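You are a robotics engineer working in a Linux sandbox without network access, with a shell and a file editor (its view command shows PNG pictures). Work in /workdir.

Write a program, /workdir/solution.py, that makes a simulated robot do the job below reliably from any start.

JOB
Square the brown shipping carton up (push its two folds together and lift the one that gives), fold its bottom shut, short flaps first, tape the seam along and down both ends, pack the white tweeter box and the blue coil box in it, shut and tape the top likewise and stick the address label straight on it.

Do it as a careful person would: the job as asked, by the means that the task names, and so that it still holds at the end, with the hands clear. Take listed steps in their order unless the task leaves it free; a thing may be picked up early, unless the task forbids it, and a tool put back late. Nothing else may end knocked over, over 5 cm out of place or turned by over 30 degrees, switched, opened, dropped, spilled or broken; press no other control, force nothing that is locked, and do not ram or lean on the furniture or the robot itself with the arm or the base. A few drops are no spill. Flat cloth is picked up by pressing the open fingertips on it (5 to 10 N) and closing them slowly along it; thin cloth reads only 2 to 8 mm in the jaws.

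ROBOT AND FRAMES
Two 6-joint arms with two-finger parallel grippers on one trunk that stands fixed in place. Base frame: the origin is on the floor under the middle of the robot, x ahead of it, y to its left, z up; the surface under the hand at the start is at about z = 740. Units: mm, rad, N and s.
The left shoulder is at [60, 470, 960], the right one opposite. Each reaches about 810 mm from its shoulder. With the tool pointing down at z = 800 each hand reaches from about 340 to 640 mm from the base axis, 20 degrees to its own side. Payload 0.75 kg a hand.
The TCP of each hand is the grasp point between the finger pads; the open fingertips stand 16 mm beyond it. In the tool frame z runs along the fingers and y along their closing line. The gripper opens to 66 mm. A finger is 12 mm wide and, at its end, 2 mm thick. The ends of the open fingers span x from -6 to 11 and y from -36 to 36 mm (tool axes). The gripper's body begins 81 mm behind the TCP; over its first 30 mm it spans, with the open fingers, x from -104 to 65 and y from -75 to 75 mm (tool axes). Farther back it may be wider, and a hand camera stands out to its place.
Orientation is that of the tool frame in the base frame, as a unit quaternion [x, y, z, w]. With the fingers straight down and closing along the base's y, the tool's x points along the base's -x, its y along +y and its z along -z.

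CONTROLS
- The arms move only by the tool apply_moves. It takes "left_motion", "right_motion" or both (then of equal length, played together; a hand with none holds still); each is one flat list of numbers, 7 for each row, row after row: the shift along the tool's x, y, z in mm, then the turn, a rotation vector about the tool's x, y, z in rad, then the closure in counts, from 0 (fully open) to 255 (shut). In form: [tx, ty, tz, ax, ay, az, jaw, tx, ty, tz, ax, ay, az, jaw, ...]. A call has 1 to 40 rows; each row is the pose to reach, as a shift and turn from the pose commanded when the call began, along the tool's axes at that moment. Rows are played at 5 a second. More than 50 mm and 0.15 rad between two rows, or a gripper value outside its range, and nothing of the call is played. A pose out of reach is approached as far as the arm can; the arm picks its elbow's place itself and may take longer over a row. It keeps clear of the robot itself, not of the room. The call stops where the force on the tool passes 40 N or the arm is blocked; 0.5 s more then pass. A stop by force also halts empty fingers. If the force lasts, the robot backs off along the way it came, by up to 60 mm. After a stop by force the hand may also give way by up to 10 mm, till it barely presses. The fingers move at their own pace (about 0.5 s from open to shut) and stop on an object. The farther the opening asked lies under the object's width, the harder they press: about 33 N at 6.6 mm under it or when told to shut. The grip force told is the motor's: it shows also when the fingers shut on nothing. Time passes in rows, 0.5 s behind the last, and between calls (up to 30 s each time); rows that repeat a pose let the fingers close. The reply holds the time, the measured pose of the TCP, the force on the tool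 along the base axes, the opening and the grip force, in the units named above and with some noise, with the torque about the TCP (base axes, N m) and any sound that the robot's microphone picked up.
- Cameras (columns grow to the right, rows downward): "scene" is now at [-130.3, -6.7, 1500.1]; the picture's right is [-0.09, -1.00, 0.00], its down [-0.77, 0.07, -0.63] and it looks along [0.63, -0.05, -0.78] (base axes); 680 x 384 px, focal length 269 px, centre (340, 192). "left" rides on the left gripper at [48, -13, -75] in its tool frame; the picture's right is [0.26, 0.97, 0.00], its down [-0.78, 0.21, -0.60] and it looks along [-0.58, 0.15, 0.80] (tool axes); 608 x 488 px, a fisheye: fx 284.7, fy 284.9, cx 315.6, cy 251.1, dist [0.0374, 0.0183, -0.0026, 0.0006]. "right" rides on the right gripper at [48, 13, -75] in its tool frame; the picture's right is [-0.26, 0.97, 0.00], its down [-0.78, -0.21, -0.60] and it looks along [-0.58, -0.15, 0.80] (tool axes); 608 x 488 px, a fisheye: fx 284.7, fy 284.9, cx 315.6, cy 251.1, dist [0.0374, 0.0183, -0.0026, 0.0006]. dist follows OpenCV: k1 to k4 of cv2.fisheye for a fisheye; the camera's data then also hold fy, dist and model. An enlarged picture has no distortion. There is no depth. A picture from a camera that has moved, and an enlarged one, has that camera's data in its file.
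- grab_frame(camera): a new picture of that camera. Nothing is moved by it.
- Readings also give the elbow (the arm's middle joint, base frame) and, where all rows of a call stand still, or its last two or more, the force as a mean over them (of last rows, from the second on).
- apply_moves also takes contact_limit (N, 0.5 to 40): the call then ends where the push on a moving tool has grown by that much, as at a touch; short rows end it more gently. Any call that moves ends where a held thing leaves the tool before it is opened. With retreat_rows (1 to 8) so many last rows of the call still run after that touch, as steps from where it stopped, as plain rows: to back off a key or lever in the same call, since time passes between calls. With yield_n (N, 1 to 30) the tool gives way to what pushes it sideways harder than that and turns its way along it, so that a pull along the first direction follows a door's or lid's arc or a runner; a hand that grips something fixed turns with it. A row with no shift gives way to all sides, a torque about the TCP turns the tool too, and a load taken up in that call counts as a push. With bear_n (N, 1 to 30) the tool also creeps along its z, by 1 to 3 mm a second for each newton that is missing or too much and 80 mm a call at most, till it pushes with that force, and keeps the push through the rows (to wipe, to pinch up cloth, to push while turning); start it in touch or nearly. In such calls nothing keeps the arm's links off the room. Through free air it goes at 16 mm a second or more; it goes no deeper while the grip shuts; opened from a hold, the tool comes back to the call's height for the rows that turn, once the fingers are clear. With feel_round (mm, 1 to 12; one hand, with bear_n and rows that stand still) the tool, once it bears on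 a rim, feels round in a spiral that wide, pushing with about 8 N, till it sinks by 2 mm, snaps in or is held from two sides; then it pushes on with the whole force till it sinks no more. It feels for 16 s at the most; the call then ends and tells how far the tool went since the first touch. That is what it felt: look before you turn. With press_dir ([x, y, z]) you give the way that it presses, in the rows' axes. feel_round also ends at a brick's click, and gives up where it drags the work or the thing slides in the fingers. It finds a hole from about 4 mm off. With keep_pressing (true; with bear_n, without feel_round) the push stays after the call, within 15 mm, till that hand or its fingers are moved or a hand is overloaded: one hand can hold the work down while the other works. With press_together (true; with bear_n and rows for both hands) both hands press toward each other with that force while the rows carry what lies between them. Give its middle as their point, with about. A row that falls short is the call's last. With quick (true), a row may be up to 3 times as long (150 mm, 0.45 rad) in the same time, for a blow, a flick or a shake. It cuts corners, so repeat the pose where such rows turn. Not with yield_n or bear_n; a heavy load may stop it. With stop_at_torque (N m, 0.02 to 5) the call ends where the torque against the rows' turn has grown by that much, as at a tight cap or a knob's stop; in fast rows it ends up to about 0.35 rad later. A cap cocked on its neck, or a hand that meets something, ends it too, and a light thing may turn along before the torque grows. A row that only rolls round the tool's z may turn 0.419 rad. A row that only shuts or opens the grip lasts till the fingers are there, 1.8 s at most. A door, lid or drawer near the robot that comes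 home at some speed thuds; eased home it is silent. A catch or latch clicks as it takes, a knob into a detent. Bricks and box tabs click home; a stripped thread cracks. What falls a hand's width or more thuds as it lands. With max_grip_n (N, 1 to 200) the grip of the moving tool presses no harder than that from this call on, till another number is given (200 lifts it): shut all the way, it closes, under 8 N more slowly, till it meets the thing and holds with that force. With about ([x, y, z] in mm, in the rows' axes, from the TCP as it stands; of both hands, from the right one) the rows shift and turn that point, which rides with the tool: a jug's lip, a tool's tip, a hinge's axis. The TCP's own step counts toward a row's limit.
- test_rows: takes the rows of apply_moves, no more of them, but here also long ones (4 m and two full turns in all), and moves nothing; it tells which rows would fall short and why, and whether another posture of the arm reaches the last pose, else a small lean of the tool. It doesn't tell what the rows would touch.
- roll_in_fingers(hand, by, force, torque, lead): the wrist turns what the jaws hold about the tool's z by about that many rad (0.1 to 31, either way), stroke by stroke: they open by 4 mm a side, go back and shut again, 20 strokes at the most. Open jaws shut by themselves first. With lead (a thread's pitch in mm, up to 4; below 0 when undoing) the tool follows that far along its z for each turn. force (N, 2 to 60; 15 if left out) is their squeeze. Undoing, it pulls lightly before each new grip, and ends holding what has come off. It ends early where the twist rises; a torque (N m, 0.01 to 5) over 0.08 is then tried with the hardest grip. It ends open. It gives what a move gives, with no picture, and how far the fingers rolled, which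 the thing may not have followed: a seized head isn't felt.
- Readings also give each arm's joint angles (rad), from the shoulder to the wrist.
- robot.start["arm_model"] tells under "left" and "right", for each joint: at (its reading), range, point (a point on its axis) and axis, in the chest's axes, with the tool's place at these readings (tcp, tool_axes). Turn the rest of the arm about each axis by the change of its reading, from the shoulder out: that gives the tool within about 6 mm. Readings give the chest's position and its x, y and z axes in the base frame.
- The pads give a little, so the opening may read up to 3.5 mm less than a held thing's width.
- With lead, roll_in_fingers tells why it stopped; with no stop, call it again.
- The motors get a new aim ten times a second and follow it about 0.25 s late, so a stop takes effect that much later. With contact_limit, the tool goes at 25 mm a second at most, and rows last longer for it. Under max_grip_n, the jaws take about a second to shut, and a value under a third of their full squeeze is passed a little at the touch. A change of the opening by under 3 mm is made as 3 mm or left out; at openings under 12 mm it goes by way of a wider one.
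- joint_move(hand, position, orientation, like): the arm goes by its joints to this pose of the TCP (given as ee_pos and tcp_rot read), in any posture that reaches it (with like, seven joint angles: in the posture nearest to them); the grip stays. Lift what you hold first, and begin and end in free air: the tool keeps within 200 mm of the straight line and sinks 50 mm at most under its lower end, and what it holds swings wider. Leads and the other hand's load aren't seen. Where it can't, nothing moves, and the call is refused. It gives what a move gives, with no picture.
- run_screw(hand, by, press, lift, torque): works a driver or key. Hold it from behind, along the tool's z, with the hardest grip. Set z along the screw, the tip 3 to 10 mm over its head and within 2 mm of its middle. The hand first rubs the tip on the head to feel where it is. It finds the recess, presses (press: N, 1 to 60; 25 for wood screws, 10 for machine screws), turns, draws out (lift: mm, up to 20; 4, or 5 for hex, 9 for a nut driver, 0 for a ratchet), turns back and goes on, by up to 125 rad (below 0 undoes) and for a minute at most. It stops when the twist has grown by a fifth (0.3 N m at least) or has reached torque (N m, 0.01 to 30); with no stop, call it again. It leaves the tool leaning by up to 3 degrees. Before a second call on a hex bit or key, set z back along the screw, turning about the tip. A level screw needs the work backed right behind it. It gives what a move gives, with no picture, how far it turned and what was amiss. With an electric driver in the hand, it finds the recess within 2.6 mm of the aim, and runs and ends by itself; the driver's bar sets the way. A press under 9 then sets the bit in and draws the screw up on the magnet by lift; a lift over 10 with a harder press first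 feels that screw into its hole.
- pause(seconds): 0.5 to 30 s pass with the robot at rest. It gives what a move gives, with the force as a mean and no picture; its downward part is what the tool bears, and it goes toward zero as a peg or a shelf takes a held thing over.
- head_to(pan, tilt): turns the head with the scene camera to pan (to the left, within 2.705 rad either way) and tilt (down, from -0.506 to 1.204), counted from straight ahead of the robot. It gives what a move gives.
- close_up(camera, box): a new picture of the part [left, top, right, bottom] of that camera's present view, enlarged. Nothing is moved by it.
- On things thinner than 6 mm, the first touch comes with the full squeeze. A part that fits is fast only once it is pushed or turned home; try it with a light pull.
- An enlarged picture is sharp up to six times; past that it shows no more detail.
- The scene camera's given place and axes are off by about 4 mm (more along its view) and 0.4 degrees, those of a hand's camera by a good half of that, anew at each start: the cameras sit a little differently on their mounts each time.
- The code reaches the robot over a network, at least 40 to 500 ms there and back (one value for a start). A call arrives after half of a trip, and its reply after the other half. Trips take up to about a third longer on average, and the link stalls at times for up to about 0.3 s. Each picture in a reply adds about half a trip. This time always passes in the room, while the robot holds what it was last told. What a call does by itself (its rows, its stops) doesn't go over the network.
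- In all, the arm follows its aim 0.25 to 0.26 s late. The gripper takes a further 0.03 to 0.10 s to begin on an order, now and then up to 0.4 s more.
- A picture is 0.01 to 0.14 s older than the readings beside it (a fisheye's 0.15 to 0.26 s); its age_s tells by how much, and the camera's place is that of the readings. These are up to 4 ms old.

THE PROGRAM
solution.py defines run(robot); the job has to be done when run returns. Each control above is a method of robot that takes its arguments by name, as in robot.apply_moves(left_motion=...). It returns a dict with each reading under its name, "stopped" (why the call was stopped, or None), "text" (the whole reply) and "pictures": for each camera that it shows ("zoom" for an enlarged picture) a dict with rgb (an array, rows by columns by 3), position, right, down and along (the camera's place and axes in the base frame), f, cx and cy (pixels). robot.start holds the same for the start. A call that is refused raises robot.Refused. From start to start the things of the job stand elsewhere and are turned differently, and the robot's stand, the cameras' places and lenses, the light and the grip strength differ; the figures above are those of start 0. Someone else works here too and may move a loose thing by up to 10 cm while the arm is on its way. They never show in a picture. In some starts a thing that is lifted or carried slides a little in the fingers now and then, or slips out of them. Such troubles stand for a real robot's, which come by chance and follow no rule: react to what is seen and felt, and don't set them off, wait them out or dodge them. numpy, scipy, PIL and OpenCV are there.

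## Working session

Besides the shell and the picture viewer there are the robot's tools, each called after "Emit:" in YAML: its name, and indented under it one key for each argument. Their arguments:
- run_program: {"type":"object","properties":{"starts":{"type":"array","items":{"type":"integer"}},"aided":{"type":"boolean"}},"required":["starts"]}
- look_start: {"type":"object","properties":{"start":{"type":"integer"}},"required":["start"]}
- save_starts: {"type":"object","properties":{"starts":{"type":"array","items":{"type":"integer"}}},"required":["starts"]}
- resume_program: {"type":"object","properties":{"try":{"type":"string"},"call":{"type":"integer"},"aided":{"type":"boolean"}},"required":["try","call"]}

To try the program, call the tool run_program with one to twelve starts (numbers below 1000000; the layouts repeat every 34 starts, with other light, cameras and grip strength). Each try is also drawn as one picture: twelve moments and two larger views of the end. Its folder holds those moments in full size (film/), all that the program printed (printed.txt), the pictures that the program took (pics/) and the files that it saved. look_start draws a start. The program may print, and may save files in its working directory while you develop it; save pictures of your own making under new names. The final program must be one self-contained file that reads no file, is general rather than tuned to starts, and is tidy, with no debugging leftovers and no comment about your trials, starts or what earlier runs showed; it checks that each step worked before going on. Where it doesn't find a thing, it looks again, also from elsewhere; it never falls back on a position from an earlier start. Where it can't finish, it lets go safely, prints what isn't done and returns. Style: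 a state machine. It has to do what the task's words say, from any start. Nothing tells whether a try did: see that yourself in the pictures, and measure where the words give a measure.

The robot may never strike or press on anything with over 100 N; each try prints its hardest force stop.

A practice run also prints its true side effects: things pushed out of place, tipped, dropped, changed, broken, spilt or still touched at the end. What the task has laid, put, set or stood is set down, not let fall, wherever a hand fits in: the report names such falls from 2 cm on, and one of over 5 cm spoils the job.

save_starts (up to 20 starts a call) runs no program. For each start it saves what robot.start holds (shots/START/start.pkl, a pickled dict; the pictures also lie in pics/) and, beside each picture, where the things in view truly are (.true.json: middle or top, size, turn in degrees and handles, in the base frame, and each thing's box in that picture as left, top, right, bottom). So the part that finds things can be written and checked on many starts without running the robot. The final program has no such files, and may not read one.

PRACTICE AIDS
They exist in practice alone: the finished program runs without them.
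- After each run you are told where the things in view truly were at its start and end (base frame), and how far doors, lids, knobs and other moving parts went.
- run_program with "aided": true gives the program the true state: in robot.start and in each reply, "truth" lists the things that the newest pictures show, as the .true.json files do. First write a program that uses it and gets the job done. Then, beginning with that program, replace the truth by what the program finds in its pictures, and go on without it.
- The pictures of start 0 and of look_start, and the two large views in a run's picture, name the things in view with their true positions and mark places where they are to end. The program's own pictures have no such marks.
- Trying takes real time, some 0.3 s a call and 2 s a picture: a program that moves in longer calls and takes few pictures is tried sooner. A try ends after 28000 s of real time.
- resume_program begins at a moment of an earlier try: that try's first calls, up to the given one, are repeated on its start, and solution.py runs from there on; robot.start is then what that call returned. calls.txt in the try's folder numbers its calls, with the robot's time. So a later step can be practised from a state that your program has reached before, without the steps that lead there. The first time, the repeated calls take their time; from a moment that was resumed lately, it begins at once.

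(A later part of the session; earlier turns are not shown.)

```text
truly, parts that move: brown shipping carton left bottom flap turns from 90 (shut) to 0 (open) degrees: 0 at the start, -0.4 to 0.4 on the way, -0.4 at the end; brown shipping carton front bottom flap turns from 90 (shut) to 0 (open) degrees: 0 at the start, -0.1 to 0.7 on the way, 0.7 at the end; brown shipping carton left wall turns from 90 (shut) to 0 (open) degrees: 2 at the start, 2 to 2.1 on the way, 2 at the end; brown shipping carton back bottom flap turns from 90 (shut) to 0 (open) degrees: 0 at the start, -0.9 to 0.4 on the way, -0.7 at the end; brown shipping carton left top flap turns from 90 (shut) to 0 (open) degrees: 0 at the start, -0.8 to 0.4 on the way, 0.4 at the end; brown shipping carton front top flap turns from 90 (shut) to 0 (open) degrees: 0 at the start, -0.1 to 1.1 on the way, -0.1 at the end; brown shipping carton back wall turns from 90 (shut) to 0 (open) degrees: 178 at the start, 177.9 to 178 on the way, 178 at the end; brown shipping carton back top flap turns from 90 (shut) to 0 (open) degrees: 0 at the start, -0.9 to 0.4 on the way, -0.7 at the end
survey 0 | make_room 62 | lay_out 89 | push_open 125 | raise_fold 157 | raise_fold: stopped in row 19 (right hand): the force on the tool passed its limit at 40 N (the readings are from after the stop); the commanded pose is now the measured one
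find_carton 160 | take_fold 167 | raise_fold 181 | raise_fold: the carton has not risen
find_carton 185 | take_fold 192 | raise_fold 207 | raise_fold: the carton has not risen
find_carton 211 | take_fold 218 | raise_fold 233 | raise_fold: the carton has not risen
find_carton 237 | take_fold 244 | raise_fold 257 | raise_fold: the carton has not risen
calls 261

start 76: the program ran to its end; ended at 1761 s after 810 calls; force stops 0; side effects: none; picture: runs/119_start76/film.png
truly, at the start (base frame, mm): brown shipping carton middle [475.0, -317.0, 742.0], turned -77.0 degrees; white tweeter box middle [393.0, -10.0, 769.0], turned 169.0 degrees; brown shipping carton inside top [431.0, -327.0, 818.0], turned -77.0 degrees; blue coil box middle [304.0, 4.0, 765.0], turned 173.0 degrees; address label middle [513.0, 36.0, 815.0], turned -88.0 degrees; orange parts tray middle [348.0, -3.0, 746.0], turned 171.0 degrees; brown shipping carton left bottom flap middle [384.0, -302.0, 748.0], turned to 0.0 degrees (shut 90.0, open 0.0); brown shipping carton front bottom flap middle [388.0, -337.0, 742.0], turned to 0.0 degrees (shut 90.0, open 0.0); label feeder middle [539.0, 36.0, 777.0], turned -88.0 degrees; brown shipping carton left wall middle [467.0, -283.0, 748.0], turned to 2.0 degrees (shut 90.0, open 0.0); brown shipping carton back bottom flap middle [422.0, -483.0, 751.0], turned to 0.0 degrees (shut 90.0, open 0.0); brown shipping carton back wall middle [508.0, -463.0, 751.0], turned to 178.0 degrees (shut 90.0, open 0.0); brown shipping carton left top flap middle [549.0, -263.0, 748.0], turned to 0.0 degrees (shut 90.0, open 0.0); brown shipping carton front top flap middle [561.0, -297.0, 742.0], turned to 0.0 degrees (shut 90.0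, open 0.0); brown shipping carton back top flap middle [595.0, -443.0, 751.0], turned to 0.0 degrees (shut 90.0, open 0.0)
truly, at the end (base frame, mm): brown shipping carton middle [426.0, -196.0, 792.0], turned -95.0 degrees; address label middle [327.0, -188.0, 845.0], turned 174.0 degrees; red tape gun middle [463.0, -668.0, 769.0], turned 6.0 degrees; orange parts tray middle [354.0, 0.0, 746.0], turned 171.0 degrees; brown shipping carton left wall middle [359.0, -78.0, 792.0], turned to 89.6 degrees (shut 90.0, open 0.0); brown shipping carton left top flap middle [356.0, -116.0, 839.0], turned to 90.0 degrees (shut 90.0, open 0.0); lid middle [-130.0, -730.0, 973.0], turned 90.0 degrees; label feeder middle [539.0, 37.0, 777.0], turned -88.0 degrees
truly, parts that move: brown shipping carton left bottom flap turns from 90 (shut) to 0 (open) degrees: 0 at the start, 0 to 159.6 on the way, 89.7 at the end; brown shipping carton front bottom flap turns from 90 (shut) to 0 (open) degrees: 0 at the start, 0 to 90.3 on the way, 90 at the end; brown shipping carton left wall turns from 90 (shut) to 0 (open) degrees: 2 at the start, 2 to 135 on the way, 89.6 at the end; brown shipping carton back bottom flap turns from 90 (shut) to 0 (open) degrees: 0 at the start, -31.7 to 90.3 on the way, 90 at the end; brown shipping carton back wall turns from 90 (shut) to 0 (open) degrees: 178 at the start, 45 to 178 on the way, 90.4 at the end; brown shipping carton left top flap turns from 90 (shut) to 0 (open) degrees: 0 at the start, 0 to 156.9 on the way, 90 at the end; brown shipping carton front top flap turns from 90 (shut) to 0 (open) degrees: 0 at the start, -2.3 to 90.3 on the way, 90.2 at the end; brown shipping carton back top flap turns from 90 (shut) to 0 (open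) degrees: 0 at the start, -32 to 90.3 on the way, 90.3 at the end
survey 0 | make_room 61 | lay_out 89 | push_open 104 | raise_fold 133 | overbend 135 | stand_up 148 | fold_short 175 | fold_long 189 | hold_flaps 208 | take_gun 233 | tape 246 | check_tape 268 | hold_flaps 271 | take_gun 355 | tape 367 | check_tape 389 | lay_over 392 | stand_up2 417 | pack2 447 | pack2 467 | fold_short2 485 | fold_long2 522 | hold_flaps2 543 | take_gun2 570 | tape2 583 | check_tape2 605 | hold_flaps2 608 | take_gun2 681 | tape2 694 | check_tape2 716 | take_label2 719 | lay_label2 731 | press_label2 754 | tidy_up2 785 | The job is done.
calls 810

start 80: the program ran to its end; ended at 1967 s after 933 calls; force stops 0; side effects: none; picture: runs/119_start80/film.png
truly, at the start (base frame, mm): white tweeter box middle [329.0, -28.0, 769.0], turned 88.0 degrees; brown shipping carton inside top [424.0, -372.0, 818.0], turned 85.0 degrees; blue coil box middle [328.0, 62.0, 765.0], turned 92.0 degrees; address label middle [465.0, 41.0, 815.0], turned -83.0 degrees; orange parts tray middle [328.0, 17.0, 746.0], turned 90.0 degrees; brown shipping carton right top flap middle [309.0, -177.0, 744.0], turned to -0.0 degrees (shut 90.0, open 0.0); label feeder middle [491.0, 44.0, 777.0], turned -83.0 degrees; brown shipping carton back top flap middle [303.0, -212.0, 751.0], turned to 0.0 degrees (shut 90.0, open 0.0); brown shipping carton left top flap middle [292.0, -397.0, 748.0], turned to 0.0 degrees (shut 90.0, open 0.0); brown shipping carton front top flap middle [291.0, -361.0, 742.0], turned to 0.0 degrees (shut 90.0, open 0.0); brown shipping carton back wall middle [391.0, -219.0, 751.0], turned to 178.0 degrees (shut 90.0, open 0.0); brown shipping carton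 left wall middle [376.0, -404.0, 748.0], turned to 2.0 degrees (shut 90.0, open 0.0); brown shipping carton left bottom flap middle [461.0, -410.0, 748.0], turned to 0.0 degrees (shut 90.0, open 0.0); brown shipping carton front bottom flap middle [468.0, -376.0, 742.0], turned to 0.0 degrees (shut 90.0, open 0.0); brown shipping carton back bottom flap middle [480.0, -226.0, 751.0], turned to 0.0 degrees (shut 90.0, open 0.0); red tape gun middle [369.0, -682.0, 769.0], turned 19.0 degrees
truly, at the end (base frame, mm): brown shipping carton middle [425.0, -196.0, 792.0], turned -92.0 degrees; address label middle [322.0, -191.0, 845.0], turned 177.0 degrees; red tape gun middle [371.0, -680.0, 769.0], turned 19.0 degrees; orange parts tray middle [334.0, 17.0, 746.0], turned 89.0 degrees; label feeder middle [491.0, 44.0, 777.0], turned -83.0 degrees; brown shipping carton left wall middle [353.0, -81.0, 792.0], turned to 89.4 degrees (shut 90.0, open 0.0); brown shipping carton left top flap middle [351.0, -120.0, 839.0], turned to 90.0 degrees (shut 90.0, open 0.0)
truly, parts that move: brown shipping carton right top flap turns from 90 (shut) to 0 (open) degrees: -0 at the start, -0.1 to 160.5 on the way, 90 at the end; brown shipping carton back top flap turns from 90 (shut) to 0 (open) degrees: 0 at the start, -31.6 to 90.3 on the way, 90.3 at the end; brown shipping carton left top flap turns from 90 (shut) to 0 (open) degrees: 0 at the start, 0 to 156.8 on the way, 90 at the end; brown shipping carton front top flap turns from 90 (shut) to 0 (open) degrees: 0 at the start, -1.8 to 90.3 on the way, 90.1 at the end; brown shipping carton back wall turns from 90 (shut) to 0 (open) degrees: 178 at the start, 45 to 178 on the way, 90.6 at the end; brown shipping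 carton left wall turns from 90 (shut) to 0 (open) degrees: 2 at the start, 2 to 135 on the way, 89.4 at the end; brown shipping carton left bottom flap turns from 90 (shut) to 0 (open) degrees: 0 at the start, 0 to 160 on the way, 89.7 at the end; brown shipping carton front bottom flap turns from 90 (shut) to 0 (open) degrees: 0 at the start, -0.1 to 90.3 on the way, 90 at the end
survey 0 | make_room 61 | lay_out 86 | push_open 186 | raise_fold 219 | overbend 221 | stand_up 233 | fold_short 260 | fold_long 276 | hold_flaps 294 | take_gun 312 | tape 325 | check_tape 347 | hold_flaps 350 | take_gun 434 | tape 447 | check_tape 469 | lay_over 472 | stand_up2 496 | pack2 522 | pack2 566 | fold_short2 584 | fold_long2 643 | hold_flaps2 660 | take_gun2 684 | tape2 697 | check_tape2 719 | hold_flaps2 722 | take_gun2 800 | tape2 813 | check_tape2 835 | take_label2 838 | lay_label2 853 | press_label2 881 | tidy_up2 909 | The job is done.
calls 933

start 81: the program ran to its end; ended at 2002 s after 933 calls; force stops 1, the hardest at 40 N; side effects: none; picture: runs/119_start81/film.png
truly, at the start (base frame, mm): brown shipping carton middle [377.0, -223.0, 742.0], turned -97.0 degrees; white tweeter box middle [327.0, 71.0, 769.0], turned -93.0 degrees; brown shipping carton inside top [333.0, -218.0, 818.0], turned -97.0 degrees; blue coil box middle [326.0, -19.0, 765.0], turned -89.0 degrees; address label middle [490.0, -5.0, 815.0], turned -83.0 degrees; brown shipping carton back top flap middle [448.0, -382.0, 751.0], turned to 0.0 degrees (shut 90.0, open 0.0); brown shipping carton back wall middle [360.0, -372.0, 751.0], turned to 178.0 degrees (shut 90.0, open 0.0); orange parts tray middle [326.0, 26.0, 746.0], turned -91.0 degrees;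 brown shipping carton back bottom flap middle [271.0, -361.0, 751.0], turned to 0.0 degrees (shut 90.0, open 0.0); brown shipping carton front top flap middle [465.0, -233.0, 742.0], turned to 0.0 degrees (shut 90.0, open 0.0); brown shipping carton left top flap middle [465.0, -198.0, 748.0], turned to 0.0 degrees (shut 90.0, open 0.0); brown shipping carton left wall middle [381.0, -188.0, 748.0], turned to 2.0 degrees (shut 90.0, open 0.0); label feeder middle [516.0, -2.0, 777.0], turned -83.0 degrees; brown shipping carton front bottom flap middle [289.0, -212.0, 742.0], turned to 0.0 degrees (shut 90.0, open 0.0); brown shipping carton left bottom flap middle [297.0, -178.0, 748.0], turned to 0.0 degrees (shut 90.0, open 0.0); red tape gun middle [405.0, -640.0, 769.0], turned 1.0 degrees
truly, at the end (base frame, mm): brown shipping carton middle [417.0, -177.0, 792.0], turned -73.0 degrees; address label middle [321.0, -208.0, 845.0], turned -163.0 degrees; red tape gun middle [402.0, -639.0, 769.0], turned 2.0 degrees; orange parts tray middle [333.0, 27.0, 746.0], turned -91.0 degrees; brown shipping carton left wall middle [311.0, -92.0, 792.0], turned to 89.9 degrees (shut 90.0, open 0.0); brown shipping carton left top flap middle [322.0, -129.0, 839.0], turned to 89.7 degrees (shut 90.0, open 0.0); lid middle [-130.0, -730.0, 973.0], turned 90.0 degrees; label feeder middle [517.0, -2.0, 777.0], turned -84.0 degrees
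truly, parts that move: brown shipping carton back top flap turns from 90 (shut) to 0 (open) degrees: 0 at the start, -30.8 to 90.3 on the way, 89.7 at the end; brown shipping carton back wall turns from 90 (shut) to 0 (open) degrees: 178 at the start, 45 to 178 on the way, 90.1 at the end; brown shipping carton back bottom flap turns from 90 (shut) to 0 (open) degrees: 0 at the start, -30.8 to 90.3 on the way, 90 at the end; brown shipping carton front top flap turns from 90 (shut) to 0 (open) degrees: 0 at the start, -1.5 to 90.3 on the way, 89.9 at the end; brown shipping carton left top flap turns from 90 (shut) to 0 (open) degrees: 0 at the start, 0 to 157 on the way, 89.7 at the end; brown shipping carton left wall turns from 90 (shut) to 0 (open) degrees: 2 at the start, 2 to 135 on the way, 89.9 at the end; brown shipping carton front bottom flap turns from 90 (shut) to 0 (open) degrees: 0 at the start, 0 to 90.3 on the way, 90 at the end; brown shipping carton left bottom flap turns from 90 (shut) to 0 (open) degrees: 0 at the start, 0 to 159.1 on the way, 89.7 at the end
survey 0 | make_room 61 | lay_out 87 | push_open 116 | raise_fold 154 | overbend 156 | stand_up 168 | fold_short 197 | fold_long 213 | hold_flaps 231 | take_gun 278 | tape 291 | check_tape 313 | hold_flaps 316 | take_gun 399 | tape 412 | check_tape 434 | lay_over 437 | stand_up2 463 | pack2 490 | pack2 536 | fold_short2 554 | fold_short: stopped in row 13 (left hand): the force on the tool passed its limit at 40 N (the readings are from after the stop); the commanded pose is now the measured one
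find_carton2 578 | fold_short2 586 | fold_long2 625 | hold_flaps2 642 | take_gun2 666 | tape2 679 | check_tape2 701 | hold_flaps2 704 | take_gun2 781 | tape2 794 | check_tape2 816 | take_label2 819 | lay_label2 857 | press_label2 882 | tidy_up2 912 | The job is done.
calls 933

start 86: the program ran to its end; ended at 2140 s after 978 calls; force stops 0; side effects: ship tray was pushed out of place; picture: runs/119_start86/film.png
truly, at the start (base frame, mm): brown shipping carton middle [402.0, -367.0, 742.0], turned -74.0 degrees; white tweeter box middle [310.0, 0.0, 769.0], turned -92.0 degrees; brown shipping carton inside top [359.0, -379.0, 818.0], turned -74.0 degrees; blue coil box middle [310.0, -90.0, 765.0], turned -88.0 degrees; address label middle [462.0, 3.0, 815.0], turned -88.0 degrees; orange parts tray middle [310.0, -45.0, 746.0], turned -90.0 degrees; brown shipping carton left bottom flap middle [311.0, -356.0, 748.0], turned to 0.0 degrees (shut 90.0, open 0.0); brown shipping carton front bottom flap middle [317.0, -391.0, 742.0], turned to 0.0 degrees (shut 90.0, open 0.0); label feeder middle [488.0, 4.0, 777.0], turned -88.0 degrees; brown shipping carton left wall middle [393.0, -333.0, 748.0], turned to 2.0 degrees (shut 90.0, open 0.0); brown shipping carton back bottom flap middle [357.0, -535.0, 751.0], turned to 0.0 degrees (shut 90.0, open 0.0); brown shipping carton back wall middle [443.0, -511.0, 751.0], turned to 178.0 degrees (shut 90.0, open 0.0); brown shipping carton left top flap middle [475.0, -310.0, 748.0], turned to 0.0 degrees (shut 90.0, open 0.0); brown shipping carton front top flap middle [488.0, -343.0, 742.0], turned to 0.0 degrees (shut 90.0, open 0.0); brown shipping carton back top flap middle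 [528.0, -487.0, 751.0], turned to 0.0 degrees (shut 90.0, open 0.0); red tape gun middle [411.0, -706.0, 769.0], turned 14.0 degrees
truly, at the end (base frame, mm): brown shipping carton middle [411.0, -213.0, 792.0], turned -95.0 degrees; address label middle [311.0, -209.0, 845.0], turned 175.0 degrees; orange parts tray middle [317.0, 87.0, 746.0], turned -92.0 degrees; label feeder middle [488.0, 4.0, 777.0], turned -88.0 degrees; brown shipping carton left wall middle [344.0, -94.0, 792.0], turned to 90.5 degrees (shut 90.0, open 0.0); brown shipping carton left top flap middle [341.0, -132.0, 839.0], turned to 89.9 degrees (shut 90.0, open 0.0); red tape gun middle [415.0, -703.0, 769.0], turned 15.0 degrees; brown shipping carton back wall middle [258.0, -198.0, 792.0], turned to 89.5 degrees (shut 90.0, open 0.0); brown shipping carton back top flap middle [296.0, -201.0, 843.0], turned to 90.2 degrees (shut 90.0, open 0.0); brown shipping carton back bottom flap middle [296.0, -201.0, 742.0], turned to 90.0 degrees (shut 90.0, open 0.0); brown shipping carton front top flap middle [373.0, -210.0, 843.0], turned to 90.1 degrees (shut 90.0, open 0.0); brown shipping carton front bottom flap middle [373.0, -210.0, 742.0], turned to 90.0 degrees (shut 90.0, open 0.0); lid middle [-130.0, -780.0, 973.0], turned 90.0 degrees
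truly, parts that move: brown shipping carton left bottom flap turns from 90 (shut) to 0 (open) degrees: 0 at the start, 0 to 156.5 on the way, 89.7 at the end; brown shipping carton front bottom flap turns from 90 (shut) to 0 (open) degrees: 0 at the start, 0 to 90.3 on the way, 90 at the end; brown shipping carton left wall turns from 90 (shut) to 0 (open) degrees: 2 at the start, 2 to 135 on the way, 90.5 at the end; brown shipping carton back bottom flap turns from 90 (shut) to 0 (open) degrees: 0 at the start, -31 to 90.3 on the way, 90 at the end; brown shipping carton back wall turns from 90 (shut) to 0 (open) degrees: 178 at the start, 45 to 178 on the way, 89.5 at the end; brown shipping carton left top flap turns from 90 (shut) to 0 (open) degrees: 0 at the start, 0 to 159.4 on the way, 89.9 at the end; brown shipping carton front top flap turns from 90 (shut) to 0 (open) degrees: 0 at the start, -2.5 to 90.3 on the way, 90.1 at the end; brown shipping carton back top flap turns from 90 (shut) to 0 (open) degrees: 0 at the start, -31.7 to 90.3 on the way, 90.2 at the end
survey 0 | make_room 61 | lay_out 87 | push_open 126 | raise_fold 157 | overbend 159 | stand_up 170 | fold_short 198 | fold_long 211 | hold_flaps 229 | take_gun 278 | tape 291 | check_tape 313 | hold_flaps 316 | take_gun 377 | tape 390 | check_tape 412 | lay_over 415 | stand_up2 441 | pack2 468 | pack: the tray's rim was missed
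pack2 489 | pack2 532 | fold_short2 550 | fold_long2 608 | hold_flaps2 629 | take_gun2 654 | tape2 667 | check_tape2 689 | hold_flaps2 692 | take_gun2 785 | tape2 798 | check_tape2 820 | take_label2 823 | lay_label2 838 | press_label2 861 | tidy_up2 893 | tidy_up: the fingertips do not find the table
tidy_up2 915 | tidy_up: the fingertips do not find the table
tidy_up2 936 | tidy_up: the fingertips do not find the table
tidy_up2 957 | tidy_up: the fingertips do not find the table
calls 978

start 92: the program ran to its end; ended at 2522 s after 984 calls; force stops 1, the hardest at 41 N; side effects: none; picture: runs/119_start92/film.png
truly, at the start (base frame, mm): white tweeter box middle [420.0, 30.0, 769.0], turned -105.0 degrees; brown shipping carton inside top [485.0, -270.0, 818.0], turned -104.0 degrees; blue coil box middle [399.0, -57.0, 765.0], turned -101.0 degrees; address label middle [568.0, 2.0, 815.0], turned -77.0 degrees; orange parts tray middle [409.0, -13.0, 746.0], turned -103.0 degrees; label feeder middle [593.0, 8.0, 777.0], turned -77.0 degrees; brown shipping carton back bottom flap middle [407.0, -405.0, 751.0], turned to 0.0 degrees (shut 90.0, open 0.0); brown shipping carton left bottom flap middle [454.0, -226.0, 748.0], turned to 0.0 degrees (shut 90.0, open 0.0); brown shipping carton back wall middle [494.0, -426.0, 751.0], turned to 178.0 degrees (shut 90.0, open 0.0); brown shipping carton front bottom flap middle [442.0, -260.0, 742.0], turned to 0.0 degrees (shut 90.0, open 0.0); brown shipping carton left wall middle [537.0, -246.0, 748.0], turned to 2.0 degrees (shut 90.0, open 0.0); brown shipping carton back top flap middle [580.0, -447.0, 751.0], turned to 0.0 degrees (shut 90.0, open 0.0); brown shipping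 carton front top flap middle [615.0, -301.0, 742.0], turned to 0.0 degrees (shut 90.0, open 0.0); brown shipping carton left top flap middle [620.0, -266.0, 748.0], turned to 0.0 degrees (shut 90.0, open 0.0)
truly, at the end (base frame, mm): brown shipping carton middle [444.0, -216.0, 792.0], turned -79.0 degrees; address label middle [345.0, -233.0, 845.0], turned -169.0 degrees; lid middle [-30.0, -730.0, 973.0], turned 90.0 degrees; spray can middle [-30.0, -730.0, 889.0], turned 90.0 degrees; red tape gun middle [550.0, -699.0, 769.0], turned -11.0 degrees; orange parts tray middle [417.0, -7.0, 746.0], turned -103.0 degrees; glue bottle middle [-30.0, -930.0, 887.0], turned -180.0 degrees; brown shipping carton left wall middle [347.0, -121.0, 792.0], turned to 90.1 degrees (shut 90.0, open 0.0); brown shipping carton left top flap middle [354.0, -158.0, 839.0], turned to 89.9 degrees (shut 90.0, open 0.0)
truly, parts that move: brown shipping carton back bottom flap turns from 90 (shut) to 0 (open) degrees: 0 at the start, -31.5 to 90.3 on the way, 90 at the end; brown shipping carton left bottom flap turns from 90 (shut) to 0 (open) degrees: 0 at the start, 0 to 159.5 on the way, 89.7 at the end; brown shipping carton back wall turns from 90 (shut) to 0 (open) degrees: 178 at the start, 45 to 178 on the way, 89.9 at the end; brown shipping carton front bottom flap turns from 90 (shut) to 0 (open) degrees: 0 at the start, -1.5 to 90.3 on the way, 90 at the end; brown shipping carton left wall turns from 90 (shut) to 0 (open) degrees: 2 at the start, 2 to 135 on the way, 90.1 at the end; brown shipping carton back top flap turns from 90 (shut) to 0 (open) degrees: 0 at the start, -30.4 to 90.3 on the way, 90.2 at the end; brown shipping carton front top flap turns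 from 90 (shut) to 0 (open) degrees: 0 at the start, -0.7 to 90.4 on the way, 90 at the end; brown shipping carton left top flap turns from 90 (shut) to 0 (open) degrees: 0 at the start, -1.9 to 157.3 on the way, 89.9 at the end
survey 0 | make_room 61 | lay_out 89 | lay_out: stopped in row 2 (right hand): the force on the tool passed its limit at 41 N (the readings are from after the stop); the commanded pose is now the measured one
lay_out 137 | push_open 177 | raise_fold 205 | overbend 207 | stand_up 219 | fold_short 246 | fold_long 289 | hold_flaps 314 | take_gun 341 | tape 354 | check_tape 376 | hold_flaps 379 | take_gun 459 | tape 472 | check_tape 494 | lay_over 497 | stand_up2 523 | pack2 550 | pack2 594 | fold_short2 612 | fold_long2 670 | hold_flaps2 691 | take_gun2 717 | tape2 730 | check_tape2 752 | hold_flaps2 755 | take_gun2 832 | tape2 845 | check_tape2 867 | take_label2 870 | lay_label2 909 | press_label2 931 | tidy_up2 960 | The job is done.
calls 984

start 93: the program ran to its end; ended at 2170 s after 942 calls; force stops 0; side effects: none; picture: runs/119_start93/film.png
truly, at the start (base frame, mm): brown shipping carton middle [420.0, -355.0, 742.0], turned -90.0 degrees; white tweeter box middle [311.0, -151.0, 769.0], turned 88.0 degrees; brown shipping carton inside top [375.0, -355.0, 818.0], turned -90.0 degrees; blue coil box middle [311.0, -61.0, 765.0], turned 92.0 degrees; address label middle [499.0, -25.0, 815.0], turned -90.0 degrees; orange parts tray middle [311.0, -106.0, 746.0], turned 90.0 degrees; label feeder middle [525.0, -25.0, 777.0], turned -90.0 degrees; brown shipping carton back wall middle [420.0, -505.0, 751.0], turned to 178.0 degrees (shut 90.0, open 0.0); brown shipping carton back bottom flap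 middle [331.0, -505.0, 751.0], turned to 0.0 degrees (shut 90.0, open 0.0); brown shipping carton left bottom flap middle [335.0, -320.0, 748.0], turned to 0.0 degrees (shut 90.0, open 0.0); brown shipping carton front bottom flap middle [331.0, -355.0, 742.0], turned to 0.0 degrees (shut 90.0, open 0.0); brown shipping carton left wall middle [420.0, -320.0, 748.0], turned to 2.0 degrees (shut 90.0, open 0.0); brown shipping carton back top flap middle [509.0, -505.0, 751.0], turned to 0.0 degrees (shut 90.0, open 0.0); brown shipping carton front top flap middle [509.0, -355.0, 742.0], turned to 0.0 degrees (shut 90.0, open 0.0); brown shipping carton left top flap middle [505.0, -320.0, 748.0], turned to 0.0 degrees (shut 90.0, open 0.0); red tape gun middle [430.0, -705.0, 769.0], turned 5.0 degrees
truly, at the end (base frame, mm): brown shipping carton middle [387.0, -315.0, 792.0], turned -89.0 degrees; address label middle [288.0, -316.0, 845.0], turned -179.0 degrees; red tape gun middle [431.0, -702.0, 769.0], turned 5.0 degrees; brown shipping carton right wall middle [312.0, -428.0, 792.0], turned to 89.9 degrees (shut 90.0, open 0.0); brown shipping carton right top flap middle [312.0, -389.0, 839.0], turned to 89.8 degrees (shut 90.0, open 0.0); lid middle [-130.0, -780.0, 973.0], turned 90.0 degrees
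truly, parts that move: brown shipping carton back wall turns from 90 (shut) to 0 (open) degrees: 178 at the start, 45 to 178 on the way, 90.1 at the end; brown shipping carton back bottom flap turns from 90 (shut) to 0 (open) degrees: 0 at the start, -30.4 to 90.3 on the way, 90 at the end; brown shipping carton left bottom flap turns from 90 (shut) to 0 (open) degrees: 0 at the start, 0 to 157.2 on the way, 89.7 at the end; brown shipping carton front bottom flap turns from 90 (shut) to 0 (open) degrees: 0 at the start, 0 to 90.3 on the way, 90 at the end; brown shipping carton left wall turns from 90 (shut) to 0 (open) degrees: 2 at the start, 2 to 135 on the way, 89.9 at the end; brown shipping carton back top flap turns from 90 (shut) to 0 (open) degrees: 0 at the start, -32 to 90.3 on the way, 90.1 at the end; brown shipping carton front top flap turns from 90 (shut) to 0 (open) degrees: 0 at the start, -1.7 to 90.4 on the way, 90 at the end; brown shipping carton left top flap turns from 90 (shut) to 0 (open) degrees: 0 at the start, 0 to 158.4 on the way, 89.8 at the end
survey 0 | make_room 61 | lay_out 90 | push_open 106 | raise_fold 140 | overbend 142 | stand_up 153 | fold_short 182 | fold_long 196 | hold_flaps 215 | take_gun 262 | tape 275 | check_tape 297 | hold_flaps 300 | take_gun 378 | tape 391 | check_tape 413 | lay_over 416 | stand_up2 462 | pack2 490 | pack2 534 | fold_short2 552 | fold_long2 607 | hold_flaps2 624 | take_gun2 649 | tape2 662 | check_tape2 684 | hold_flaps2 687 | take_gun2 782 | tape2 795 | check_tape2 817 | take_label2 820 | lay_label2 860 | press_label2 885 | tidy_up2 917 | The job is done.
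calls 942

start 96: the program ran to its end; ended at 1926 s after 819 calls; force stops 0; side effects: ship tray was pushed out of place; ship label is still touched; picture: runs/119_start96/film.png
truly, at the start (base frame, mm): brown shipping carton middle [389.0, -291.0, 742.0], turned -93.0 degrees; white tweeter box middle [357.0, 91.0, 769.0], turned -98.0 degrees; brown shipping carton inside top [344.0, -288.0, 818.0], turned -93.0 degrees; blue coil box middle [347.0, 1.0, 765.0], turned -94.0 degrees; address label middle [502.0, 72.0, 815.0], turned -73.0 degrees; brown shipping carton back wall middle [380.0, -440.0, 751.0], turned to 178.0 degrees (shut 90.0, open 0.0); brown shipping carton back bottom flap middle [291.0, -435.0, 751.0], turned to 0.0 degrees (shut 90.0, open 0.0); brown shipping carton back top flap middle [469.0, -445.0, 751.0], turned to 0.0 degrees (shut 90.0, open 0.0); brown shipping carton front bottom flap middle [300.0, -285.0, 742.0], turned to 0.0 degrees (shut 90.0, open 0.0); brown shipping carton left wall middle [391.0, -256.0, 748.0], turned to 2.0 degrees (shut 90.0, open 0.0); brown shipping carton left bottom flap middle [306.0, -251.0, 748.0], turned to 0.0 degrees (shut 90.0, open 0.0); orange parts tray middle [352.0, 46.0, 746.0], turned -96.0 degrees; brown shipping carton front top flap middle [477.0, -296.0, 742.0], turned to 0.0 degrees (shut 90.0, open 0.0); brown shipping carton left top flap middle [475.0, -261.0, 748.0], turned to 0.0 degrees (shut 90.0, open 0.0); red tape gun middle [418.0, -614.0, 769.0], turned -11.0 degrees; label feeder middle [527.0, 80.0, 777.0], turned -73.0 degrees
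truly, at the end (base frame, mm): brown shipping carton middle [414.0, -112.0, 819.0], turned -10.0 degrees; address label middle [319.0, -208.0, 923.0], turned 162.0 degrees; brown shipping carton left top flap middle [346.0, -176.0, 884.0], turned to 89.9 degrees (shut 90.0, open 0.0); brown shipping carton left wall middle [297.0, -170.0, 849.0], turned to 88.2 degrees (shut 90.0, open 0.0); brown shipping carton front top flap middle [421.0, -151.0, 868.0], turned to 90.0 degrees (shut 90.0, open 0.0); brown shipping carton back top flap middle [413.0, -228.0, 868.0], turned to 90.2 degrees (shut 90.0, open 0.0); brown shipping carton back wall middle [393.0, -264.0, 820.0], turned to 91.8 degrees (shut 90.0, open 0.0); brown shipping carton front bottom flap middle [394.0, -148.0, 771.0], turned to 89.9 degrees (shut 90.0, open 0.0); red tape gun middle [419.0, -614.0, 769.0], turned -11.0 degrees; orange parts tray middle [341.0, 105.0, 746.0], turned -97.0 degrees; label feeder middle [527.0, 80.0, 777.0], turned -73.0 degrees; carton leaflet middle [726.0, -282.0, 873.0], turned -90.0 degrees
truly, parts that move: brown shipping carton back wall turns from 90 (shut) to 0 (open) degrees: 178 at the start, 45 to 178 on the way, 91.8 at the end; brown shipping carton back bottom flap turns from 90 (shut) to 0 (open) degrees: 0 at the start, -30.6 to 90.3 on the way, 90 at the end; brown shipping carton back top flap turns from 90 (shut) to 0 (open) degrees: 0 at the start, -30.9 to 90.3 on the way, 90.2 at the end; brown shipping carton front bottom flap turns from 90 (shut) to 0 (open) degrees: 0 at the start, 0 to 90.3 on the way, 89.9 at the end; brown shipping carton left wall turns from 90 (shut) to 0 (open) degrees: 2 at the start, 2 to 135 on the way, 88.2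 at the end; brown shipping carton left bottom flap turns from 90 (shut) to 0 (open) degrees: 0 at the start, 0 to 159.6 on the way, 89.7 at the end; brown shipping carton front top flap turns from 90 (shut) to 0 (open) degrees: 0 at the start, -2.6 to 90.3 on the way, 90 at the end; brown shipping carton left top flap turns from 90 (shut) to 0 (open) degrees: 0 at the start, 0 to 156.4 on the way, 89.9 at the end
survey 0 | make_room 61 | lay_out 89 | push_open 130 | raise_fold 161 | overbend 163 | stand_up 175 | fold_short 200 | fold_long 214 | hold_flaps 233 | take_gun 254 | tape 267 | check_tape 289 | hold_flaps 292 | take_gun 372 | tape 385 | check_tape 407 | lay_over 410 | stand_up2 435 | pack2 462 | pack2 506 | fold_short2 524 | fold_long2 582 | hold_flaps2 602 | take_gun2 627 | tape2 640 | check_tape2 662 | hold_flaps2 665 | take_gun2 744 | tape2 757 | check_tape2 779 | take_label2 782 | lay_label2 798 | lay_label: the carton is not in its place
lay_label2 803 | lay_label: the carton is not in its place
lay_label2 807 | lay_label: the carton is not in its place
lay_label2 811 | lay_label: the carton is not in its place
lay_label2 815 | lay_label: the carton is not in its place
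calls 819

start 99: the program ran to its end; ended at 2197 s after 858 calls; force stops 0; side effects: none; picture: runs/119_start99/film.png
truly, at the start (base frame, mm): brown shipping carton middle [497.0, -300.0, 742.0], turned -76.0 degrees; white tweeter box middle [393.0, 12.0, 769.0], turned -98.0 degrees; brown shipping carton inside top [453.0, -310.0, 818.0], turned -76.0 degrees; blue coil box middle [384.0, -78.0, 765.0], turned -94.0 degrees; address label middle [530.0, -18.0, 815.0], turned -98.0 degrees; brown shipping carton left bottom flap middle [406.0, -286.0, 748.0], turned to 0.0 degrees (shut 90.0, open 0.0); brown shipping carton front bottom flap middle [410.0, -321.0, 742.0], turned to 0.0 degrees (shut 90.0, open 0.0); brown shipping carton left wall middle [488.0, -265.0, 748.0], turned to 2.0 degrees (shut 90.0, open 0.0); orange parts tray middle [388.0, -33.0, 746.0], turned -96.0 degrees; brown shipping carton back bottom flap middle [446.0, -466.0, 751.0], turned to 0.0 degrees (shut 90.0, open 0.0); brown shipping carton back wall middle [533.0, -445.0, 751.0], turned to 178.0 degrees (shut 90.0, open 0.0); brown shipping carton left top flap middle [571.0, -245.0, 748.0], turned to 0.0 degrees (shut 90.0, open 0.0); brown shipping carton front top flap middle [583.0, -278.0, 742.0], turned to 0.0 degrees (shut 90.0, open 0.0); label feeder middle [556.0, -21.0, 777.0], turned -98.0 degrees; brown shipping carton back top flap middle [619.0, -424.0, 751.0], turned to 0.0 degrees (shut 90.0, open 0.0)
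truly, at the end (base frame, mm): brown shipping carton middle [420.0, -243.0, 792.0], turned -98.0 degrees; address label middle [316.0, -234.0, 845.0], turned 174.0 degrees; red tape gun middle [468.0, -707.0, 769.0], turned 15.0 degrees; lid middle [-80.0, -780.0, 973.0], turned 90.0 degrees; orange parts tray middle [394.0, -31.0, 746.0], turned -96.0 degrees; spray can middle [-80.0, -780.0, 889.0], turned 90.0 degrees; brown shipping carton left wall middle [359.0, -124.0, 792.0], turned to 88.1 degrees (shut 90.0, open 0.0)
truly, parts that move: brown shipping carton left bottom flap turns from 90 (shut) to 0 (open) degrees: 0 at the start, 0 to 153.5 on the way, 89.7 at the end; brown shipping carton front bottom flap turns from 90 (shut) to 0 (open) degrees: 0 at the start, 0 to 90.3 on the way, 90 at the end; brown shipping carton left wall turns from 90 (shut) to 0 (open) degrees: 2 at the start, 2 to 135 on the way, 88.1 at the end; brown shipping carton back bottom flap turns from 90 (shut) to 0 (open) degrees: 0 at the start, -29.9 to 90.3 on the way, 90 at the end; brown shipping carton back wall turns from 90 (shut) to 0 (open) degrees: 178 at the start, 45 to 178 on the way, 91.9 at the end; brown shipping carton left top flap turns from 90 (shut) to 0 (open) degrees: 0 at the start, 0 to 158.4 on the way, 90 at the end; brown shipping carton front top flap turns from 90 (shut) to 0 (open) degrees: 0 at the start, -2 to 90.3 on the way, 90 at the end; brown shipping carton back top flap turns from 90 (shut) to 0 (open) degrees: 0 at the start, -29.7 to 90.3 on the way, 90.3 at the end
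survey 0 | make_room 61 | lay_out 90 | push_open 105 | raise_fold 134 | overbend 136 | stand_up 149 | fold_short 176 | fold_long 192 | hold_flaps 210 | take_gun 235 | tape 248 | check_tape 270 | hold_flaps 273 | take_gun 356 | tape 369 | check_tape 391 | lay_over 394 | stand_up2 420 | pack2 448 | pack2 494 | fold_short2 510 | fold_long2 570 | hold_flaps2 589 | take_gun2 614 | tape2 627 | check_tape2 649 | hold_flaps2 652 | take_gun2 730 | tape2 743 | check_tape2 765 | take_label2 768 | lay_label2 783 | press_label2 808 | tidy_up2 837 | The job is done.
calls 858

start 79: the program ran to its end; ended at 1969 s after 935 calls; force stops 1, the hardest at 40 N; side effects: none; picture: runs/119_start79/film.png
truly, at the start (base frame, mm): brown shipping carton middle [426.0, -339.0, 742.0], turned -98.0 degrees; white tweeter box middle [424.0, -78.0, 769.0], turned -170.0 degrees; brown shipping carton inside top [382.0, -333.0, 818.0], turned -98.0 degrees; blue coil box middle [336.0, -97.0, 765.0], turned -166.0 degrees; address label middle [556.0, -23.0, 815.0], turned -85.0 degrees; orange parts tray middle [380.0, -88.0, 746.0], turned -168.0 degrees; brown shipping carton back wall middle [405.0, -487.0, 751.0], turned to 178.0 degrees (shut 90.0, open 0.0); brown shipping carton back bottom flap middle [317.0, -475.0, 751.0], turned to 0.0 degrees (shut 90.0, open 0.0); brown shipping carton back top flap middle [494.0, -499.0, 751.0], turned to 0.0 degrees (shut 90.0, open 0.0); label feeder middle [582.0, -21.0, 777.0], turned -85.0 degrees; brown shipping carton left wall middle [431.0, -304.0, 748.0], turned to 2.0 degrees (shut 90.0, open 0.0); brown shipping carton front bottom flap middle [338.0, -327.0, 742.0], turned to 0.0 degrees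 (shut 90.0, open 0.0); brown shipping carton left bottom flap middle [346.0, -292.0, 748.0], turned to 0.0 degrees (shut 90.0, open 0.0); brown shipping carton front top flap middle [514.0, -351.0, 742.0], turned to 0.0 degrees (shut 90.0, open 0.0); brown shipping carton left top flap middle [515.0, -315.0, 748.0], turned to 0.0 degrees (shut 90.0, open 0.0); red tape gun middle [535.0, -711.0, 769.0], turned 22.0 degrees
truly, at the end (base frame, mm): brown shipping carton middle [444.0, -261.0, 792.0], turned -80.0 degrees; address label middle [344.0, -281.0, 845.0], turned -169.0 degrees; lid middle [-80.0, -780.0, 973.0], turned 90.0 degrees; red tape gun middle [534.0, -711.0, 769.0], turned 23.0 degrees; spray can middle [-80.0, -780.0, 889.0], turned 90.0 degrees
truly, parts that move: brown shipping carton back wall turns from 90 (shut) to 0 (open) degrees: 178 at the start, 45 to 178 on the way, 90.5 at the end; brown shipping carton back bottom flap turns from 90 (shut) to 0 (open) degrees: 0 at the start, -29.5 to 90.3 on the way, 90 at the end; brown shipping carton back top flap turns from 90 (shut) to 0 (open) degrees: 0 at the start, -31.1 to 90.3 on the way, 90.2 at the end; brown shipping carton left wall turns from 90 (shut) to 0 (open) degrees: 2 at the start, 2 to 135 on the way, 89.5 at the end; brown shipping carton front bottom flap turns from 90 (shut) to 0 (open) degrees: 0 at the start, -1 to 90.4 on the way, 90 at the end; brown shipping carton left bottom flap turns from 90 (shut) to 0 (open) degrees: 0 at the start, 0 to 153.8 on the way, 89.7 at the end; brown shipping carton front top flap turns from 90 (shut) to 0 (open) degrees: 0 at the start, -1.4 to 90.3 on the way, 90 at the end; brown shipping carton left top flap turns from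 90 (shut) to 0 (open) degrees: 0 at the start, 0 to 154.8 on the way, 89.9 at the end
survey 0 | make_room 61 | lay_out 91 | push_open 139 | raise_fold 167 | overbend 169 | stand_up 182 | fold_short 210 | fold_long 226 | hold_flaps 248 | take_gun 273 | tape 286 | check_tape 308 | hold_flaps 311 | take_gun 383 | tape 396 | check_tape 418 | lay_over 421 | stand_up2 446 | pack2 476 | pack: the white is out of reach
pack2 506 | pack2 550 | fold_short2 567 | fold_long2 604 | hold_flaps2 623 | take_gun2 647 | tape2 660 | check_tape2 682 | hold_flaps2 685 | take_gun2 770 | tape2 780 | check_tape2 802 | take_label2 805 | take_label: stopped in row 4 (left hand): the force on the tool passed its limit at 40 N (the readings are from after the stop); the commanded pose is now the measured one
take_label2 847 | lay_label2 862 | press_label2 887 | tidy_up2 913 | The job is done.
calls 935
```

```bash
cd /workdir
grep -A75 'STATE push_open' runs/119_start73/log.txt | cut -c1-150 | grep -v 'see 1[6-9][3-9] carton.* 0\.[0-6]' | head -64
```

```text
STATE push_open 125 t=0
  see 126 carton 474,-275,-62 0.97/114 bw=178 lw=2 C 439,-207,742 y-61 t0 I 400,-228,818
  m 127 l 375,-89,830 lag -0,1,-0 g0 F8,-14,-6
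  m 128 r 551,-421,839 lag 0,-2,1 g66 F-11,-0,1
  see 131 carton 476,-278,-62 0.87/261 bw=178 lw=2 C 439,-207,742 y-61 t0 I 400,-228,818
  m 132 l 384,-106,750 lag -1,-0,1 g0 F-10,14,6 r 553,-419,758 lag -0,2,1 g66 F-1,-0,6
  m 133 r 551,-419,753 lag -2,2,-4 g66 F-20,0,4
  m 134 r 555,-420,763 lag 2,1,6 g66 F2,0,-7
  m 135 l 386,-108,750 lag 0,-2,1 g0 F-6,10,4 r 553,-421,758 lag 0,0,1 g66 F-18,0,4
  adv 139 12.0 l 385,-108,742 lag 0,-2,5 F-10,16,10
  adv 144 15.0 r 554,-422,749 lag 1,-1,7 F-17,-2,14
  m 145 r 555,-422,757 lag 2,-1,1 g66 F11,0,-7
  m 146 r 550,-422,755 lag -3,-1,-2 g66 F23,-1,-7
  m 147 r 554,-422,756 lag 1,-0,-0 g66 F-19,-0,3
  m 148 r 546,-412,750 lag -1,-2,-6 g66 F23,-1,-7
  adv 156 24.0 r 542,-408,760 lag 6,-18,4 F22,-9,-6
  m 157 r 543,-406,789 lag 9,-22,6 g66 F24,-10,-5
STATE raise_fold 157 t=295
  ! 158 stopped in row 19 (right hand): the force on the tool passed its limit at 40 N (the readings are from after th
  m 158 r 519,-380,912 lag 0,0,0 g66 F-15,-2,-2
  m 159 l 388,-111,745 lag 1,-2,3 g12 F-8,13,3
  m 160 l 374,-88,785 lag -1,1,-8 g12 F10,-17,-9
STATE find_carton 160 t=302
  m 161 l 239,228,1021 lag -1,-2,-3 g12 F7,-10,2
  m 162 r 306,-741,1038 lag 5,-2,-6 g66 F12,-12,4
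  see 164 carton 441,-217,-65,1 1.00/180 bw=178 lw=2 C 437,-212,742 y-64 t0 I 397,-232,818
  see 165 carton 438,-218,-65,3 0.73/121  C 437,-212,742 y-64 t0 I 397,-232,818
STATE take_fold 167 t=0
  see 168 carton 441,-217,-65,1 1.00/177  C 437,-212,742 y-64 t0 I 397,-232,818
  m 169 l 381,-95,824 lag -1,0,-6 g0 F-9,14,4
  m 170 r 548,-432,837 lag 5,0,-3 g66 F-17,-0,2
  see 173 carton 437,-215,-65,2 0.94/254 bw=178 lw=2 C 437,-212,742 y-64 t0 I 397,-232,818
  m 174 l 384,-107,745 lag -2,0,-4 g0 F-10,16,6 r 545,-428,758 lag 5,2,-1 g66 F4,-1,6
  m 175 l 384,-110,745 lag -1,-2,-4 g0 F11,-18,-7 r 540,-426,757 lag 0,4,-2 g66 F17,0,-8
  m 176 l 383,-106,743 lag -2,1,-5 g0 F8,-14,-9 r 540,-427,759 lag 0,3,-1 g66 F17,0,-8
  m 177 l 386,-107,750 lag 0,1,1 g0 F12,-21,-8 r 540,-430,760 lag 0,-0,1 g66 F21,1,-8
  adv 180 9.0 l 386,-107,741 lag 1,0,1 F-12,17,9
  m 181 r 531,-414,752 lag 0,-2,1 g66 F21,-2,-7
STATE raise_fold 181 t=344
  m 182 r 481,-310,911 lag 6,-16,11 g66 F21,-6,8
  m 184 l 389,-112,744 lag 1,-4,2 g8 F-7,9,5 r 484,-317,918 lag 2,-7,7 g66 F16,1,4
  m 185 l 380,-87,795 lag 2,0,1 g12 F11,-16,-8 r 488,-322,976 lag 3,-3,5 g66 F2,1,-8
STATE find_carton 185 t=354
  m 186 l 241,229,1022 lag 1,-1,-2 g12 F7,-10,2
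  m 187 r 304,-739,1040 lag 4,0,-4 g66 F11,-11,4
  see 189 carton 426,-196,-67,1 1.00/179 bw=178 lw=2 C 423,-191,742 y-66 t0 I 383,-209,818
  see 190 carton 427,-193,-69,3 0.66/109  C 423,-191,742 y-66 t0 I 383,-209,818
  see 191 carton 411,-194,-77,64 0.22/36  C 423,-191,742 y-66 t0 I 383,-209,818
  see 192 carton 369,-220,-67,79 0.45/73  C 423,-191,742 y-66 t0 I 383,-209,818
STATE take_fold 192 t=0
  see 193 carton 426,-196,-67,1 1.00/177  C 423,-191,742 y-66 t0 I 383,-209,818
  m 194 l 373,-72,826 lag 1,0,-4 g0 F-8,14,4
  m 195 r 524,-415,843 lag 5,1,2 g66 F-11,-0,3
  see 198 carton 424,-194,-67,2 0.96/266 bw=178 lw=2 C 423,-191,742 y-66 t0 I 383,-209,818
  m 199 l 375,-85,745 lag -1,0,-4 g0 F-8,15,6 r 521,-412,760 lag 4,2,-0 g66 F1,-2,6
  m 200 l 375,-87,747 lag -1,-2,-2 g0 F6,-9,-6 r 519,-413,759 lag 2,0,-1 g66 F15,0,-9
  m 201 l 375,-85,746 lag -1,0,-3 g0 F7,-12,-8 r 517,-412,761 lag 0,1,1 g66 F19,0,-7
  m 202 l 376,-84,748 lag -0,1,-0 g0 F7,-11,-9
  adv 206 12.0 l 377,-85,741 lag 1,-0,4 F-11,16,10
  m 207 r 510,-397,752 lag 1,-2,1 g66 F19,-1,-8
STATE raise_fold 207 t=397
  m 208 r 466,-292,910 lag 7,-18,9 g66 F14,-8,7
  see 209 carton 428,-185,-66,87 0.11/14 bw=178 lw=2 C 412,-161,812 y-66 t40 I 351,-133,871
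  m 210 l 379,-88,744 lag 1,-2,3 g8 F3,-5,-7 r 468,-297,918 lag 2,-4,9 g66 F19,1,6
```

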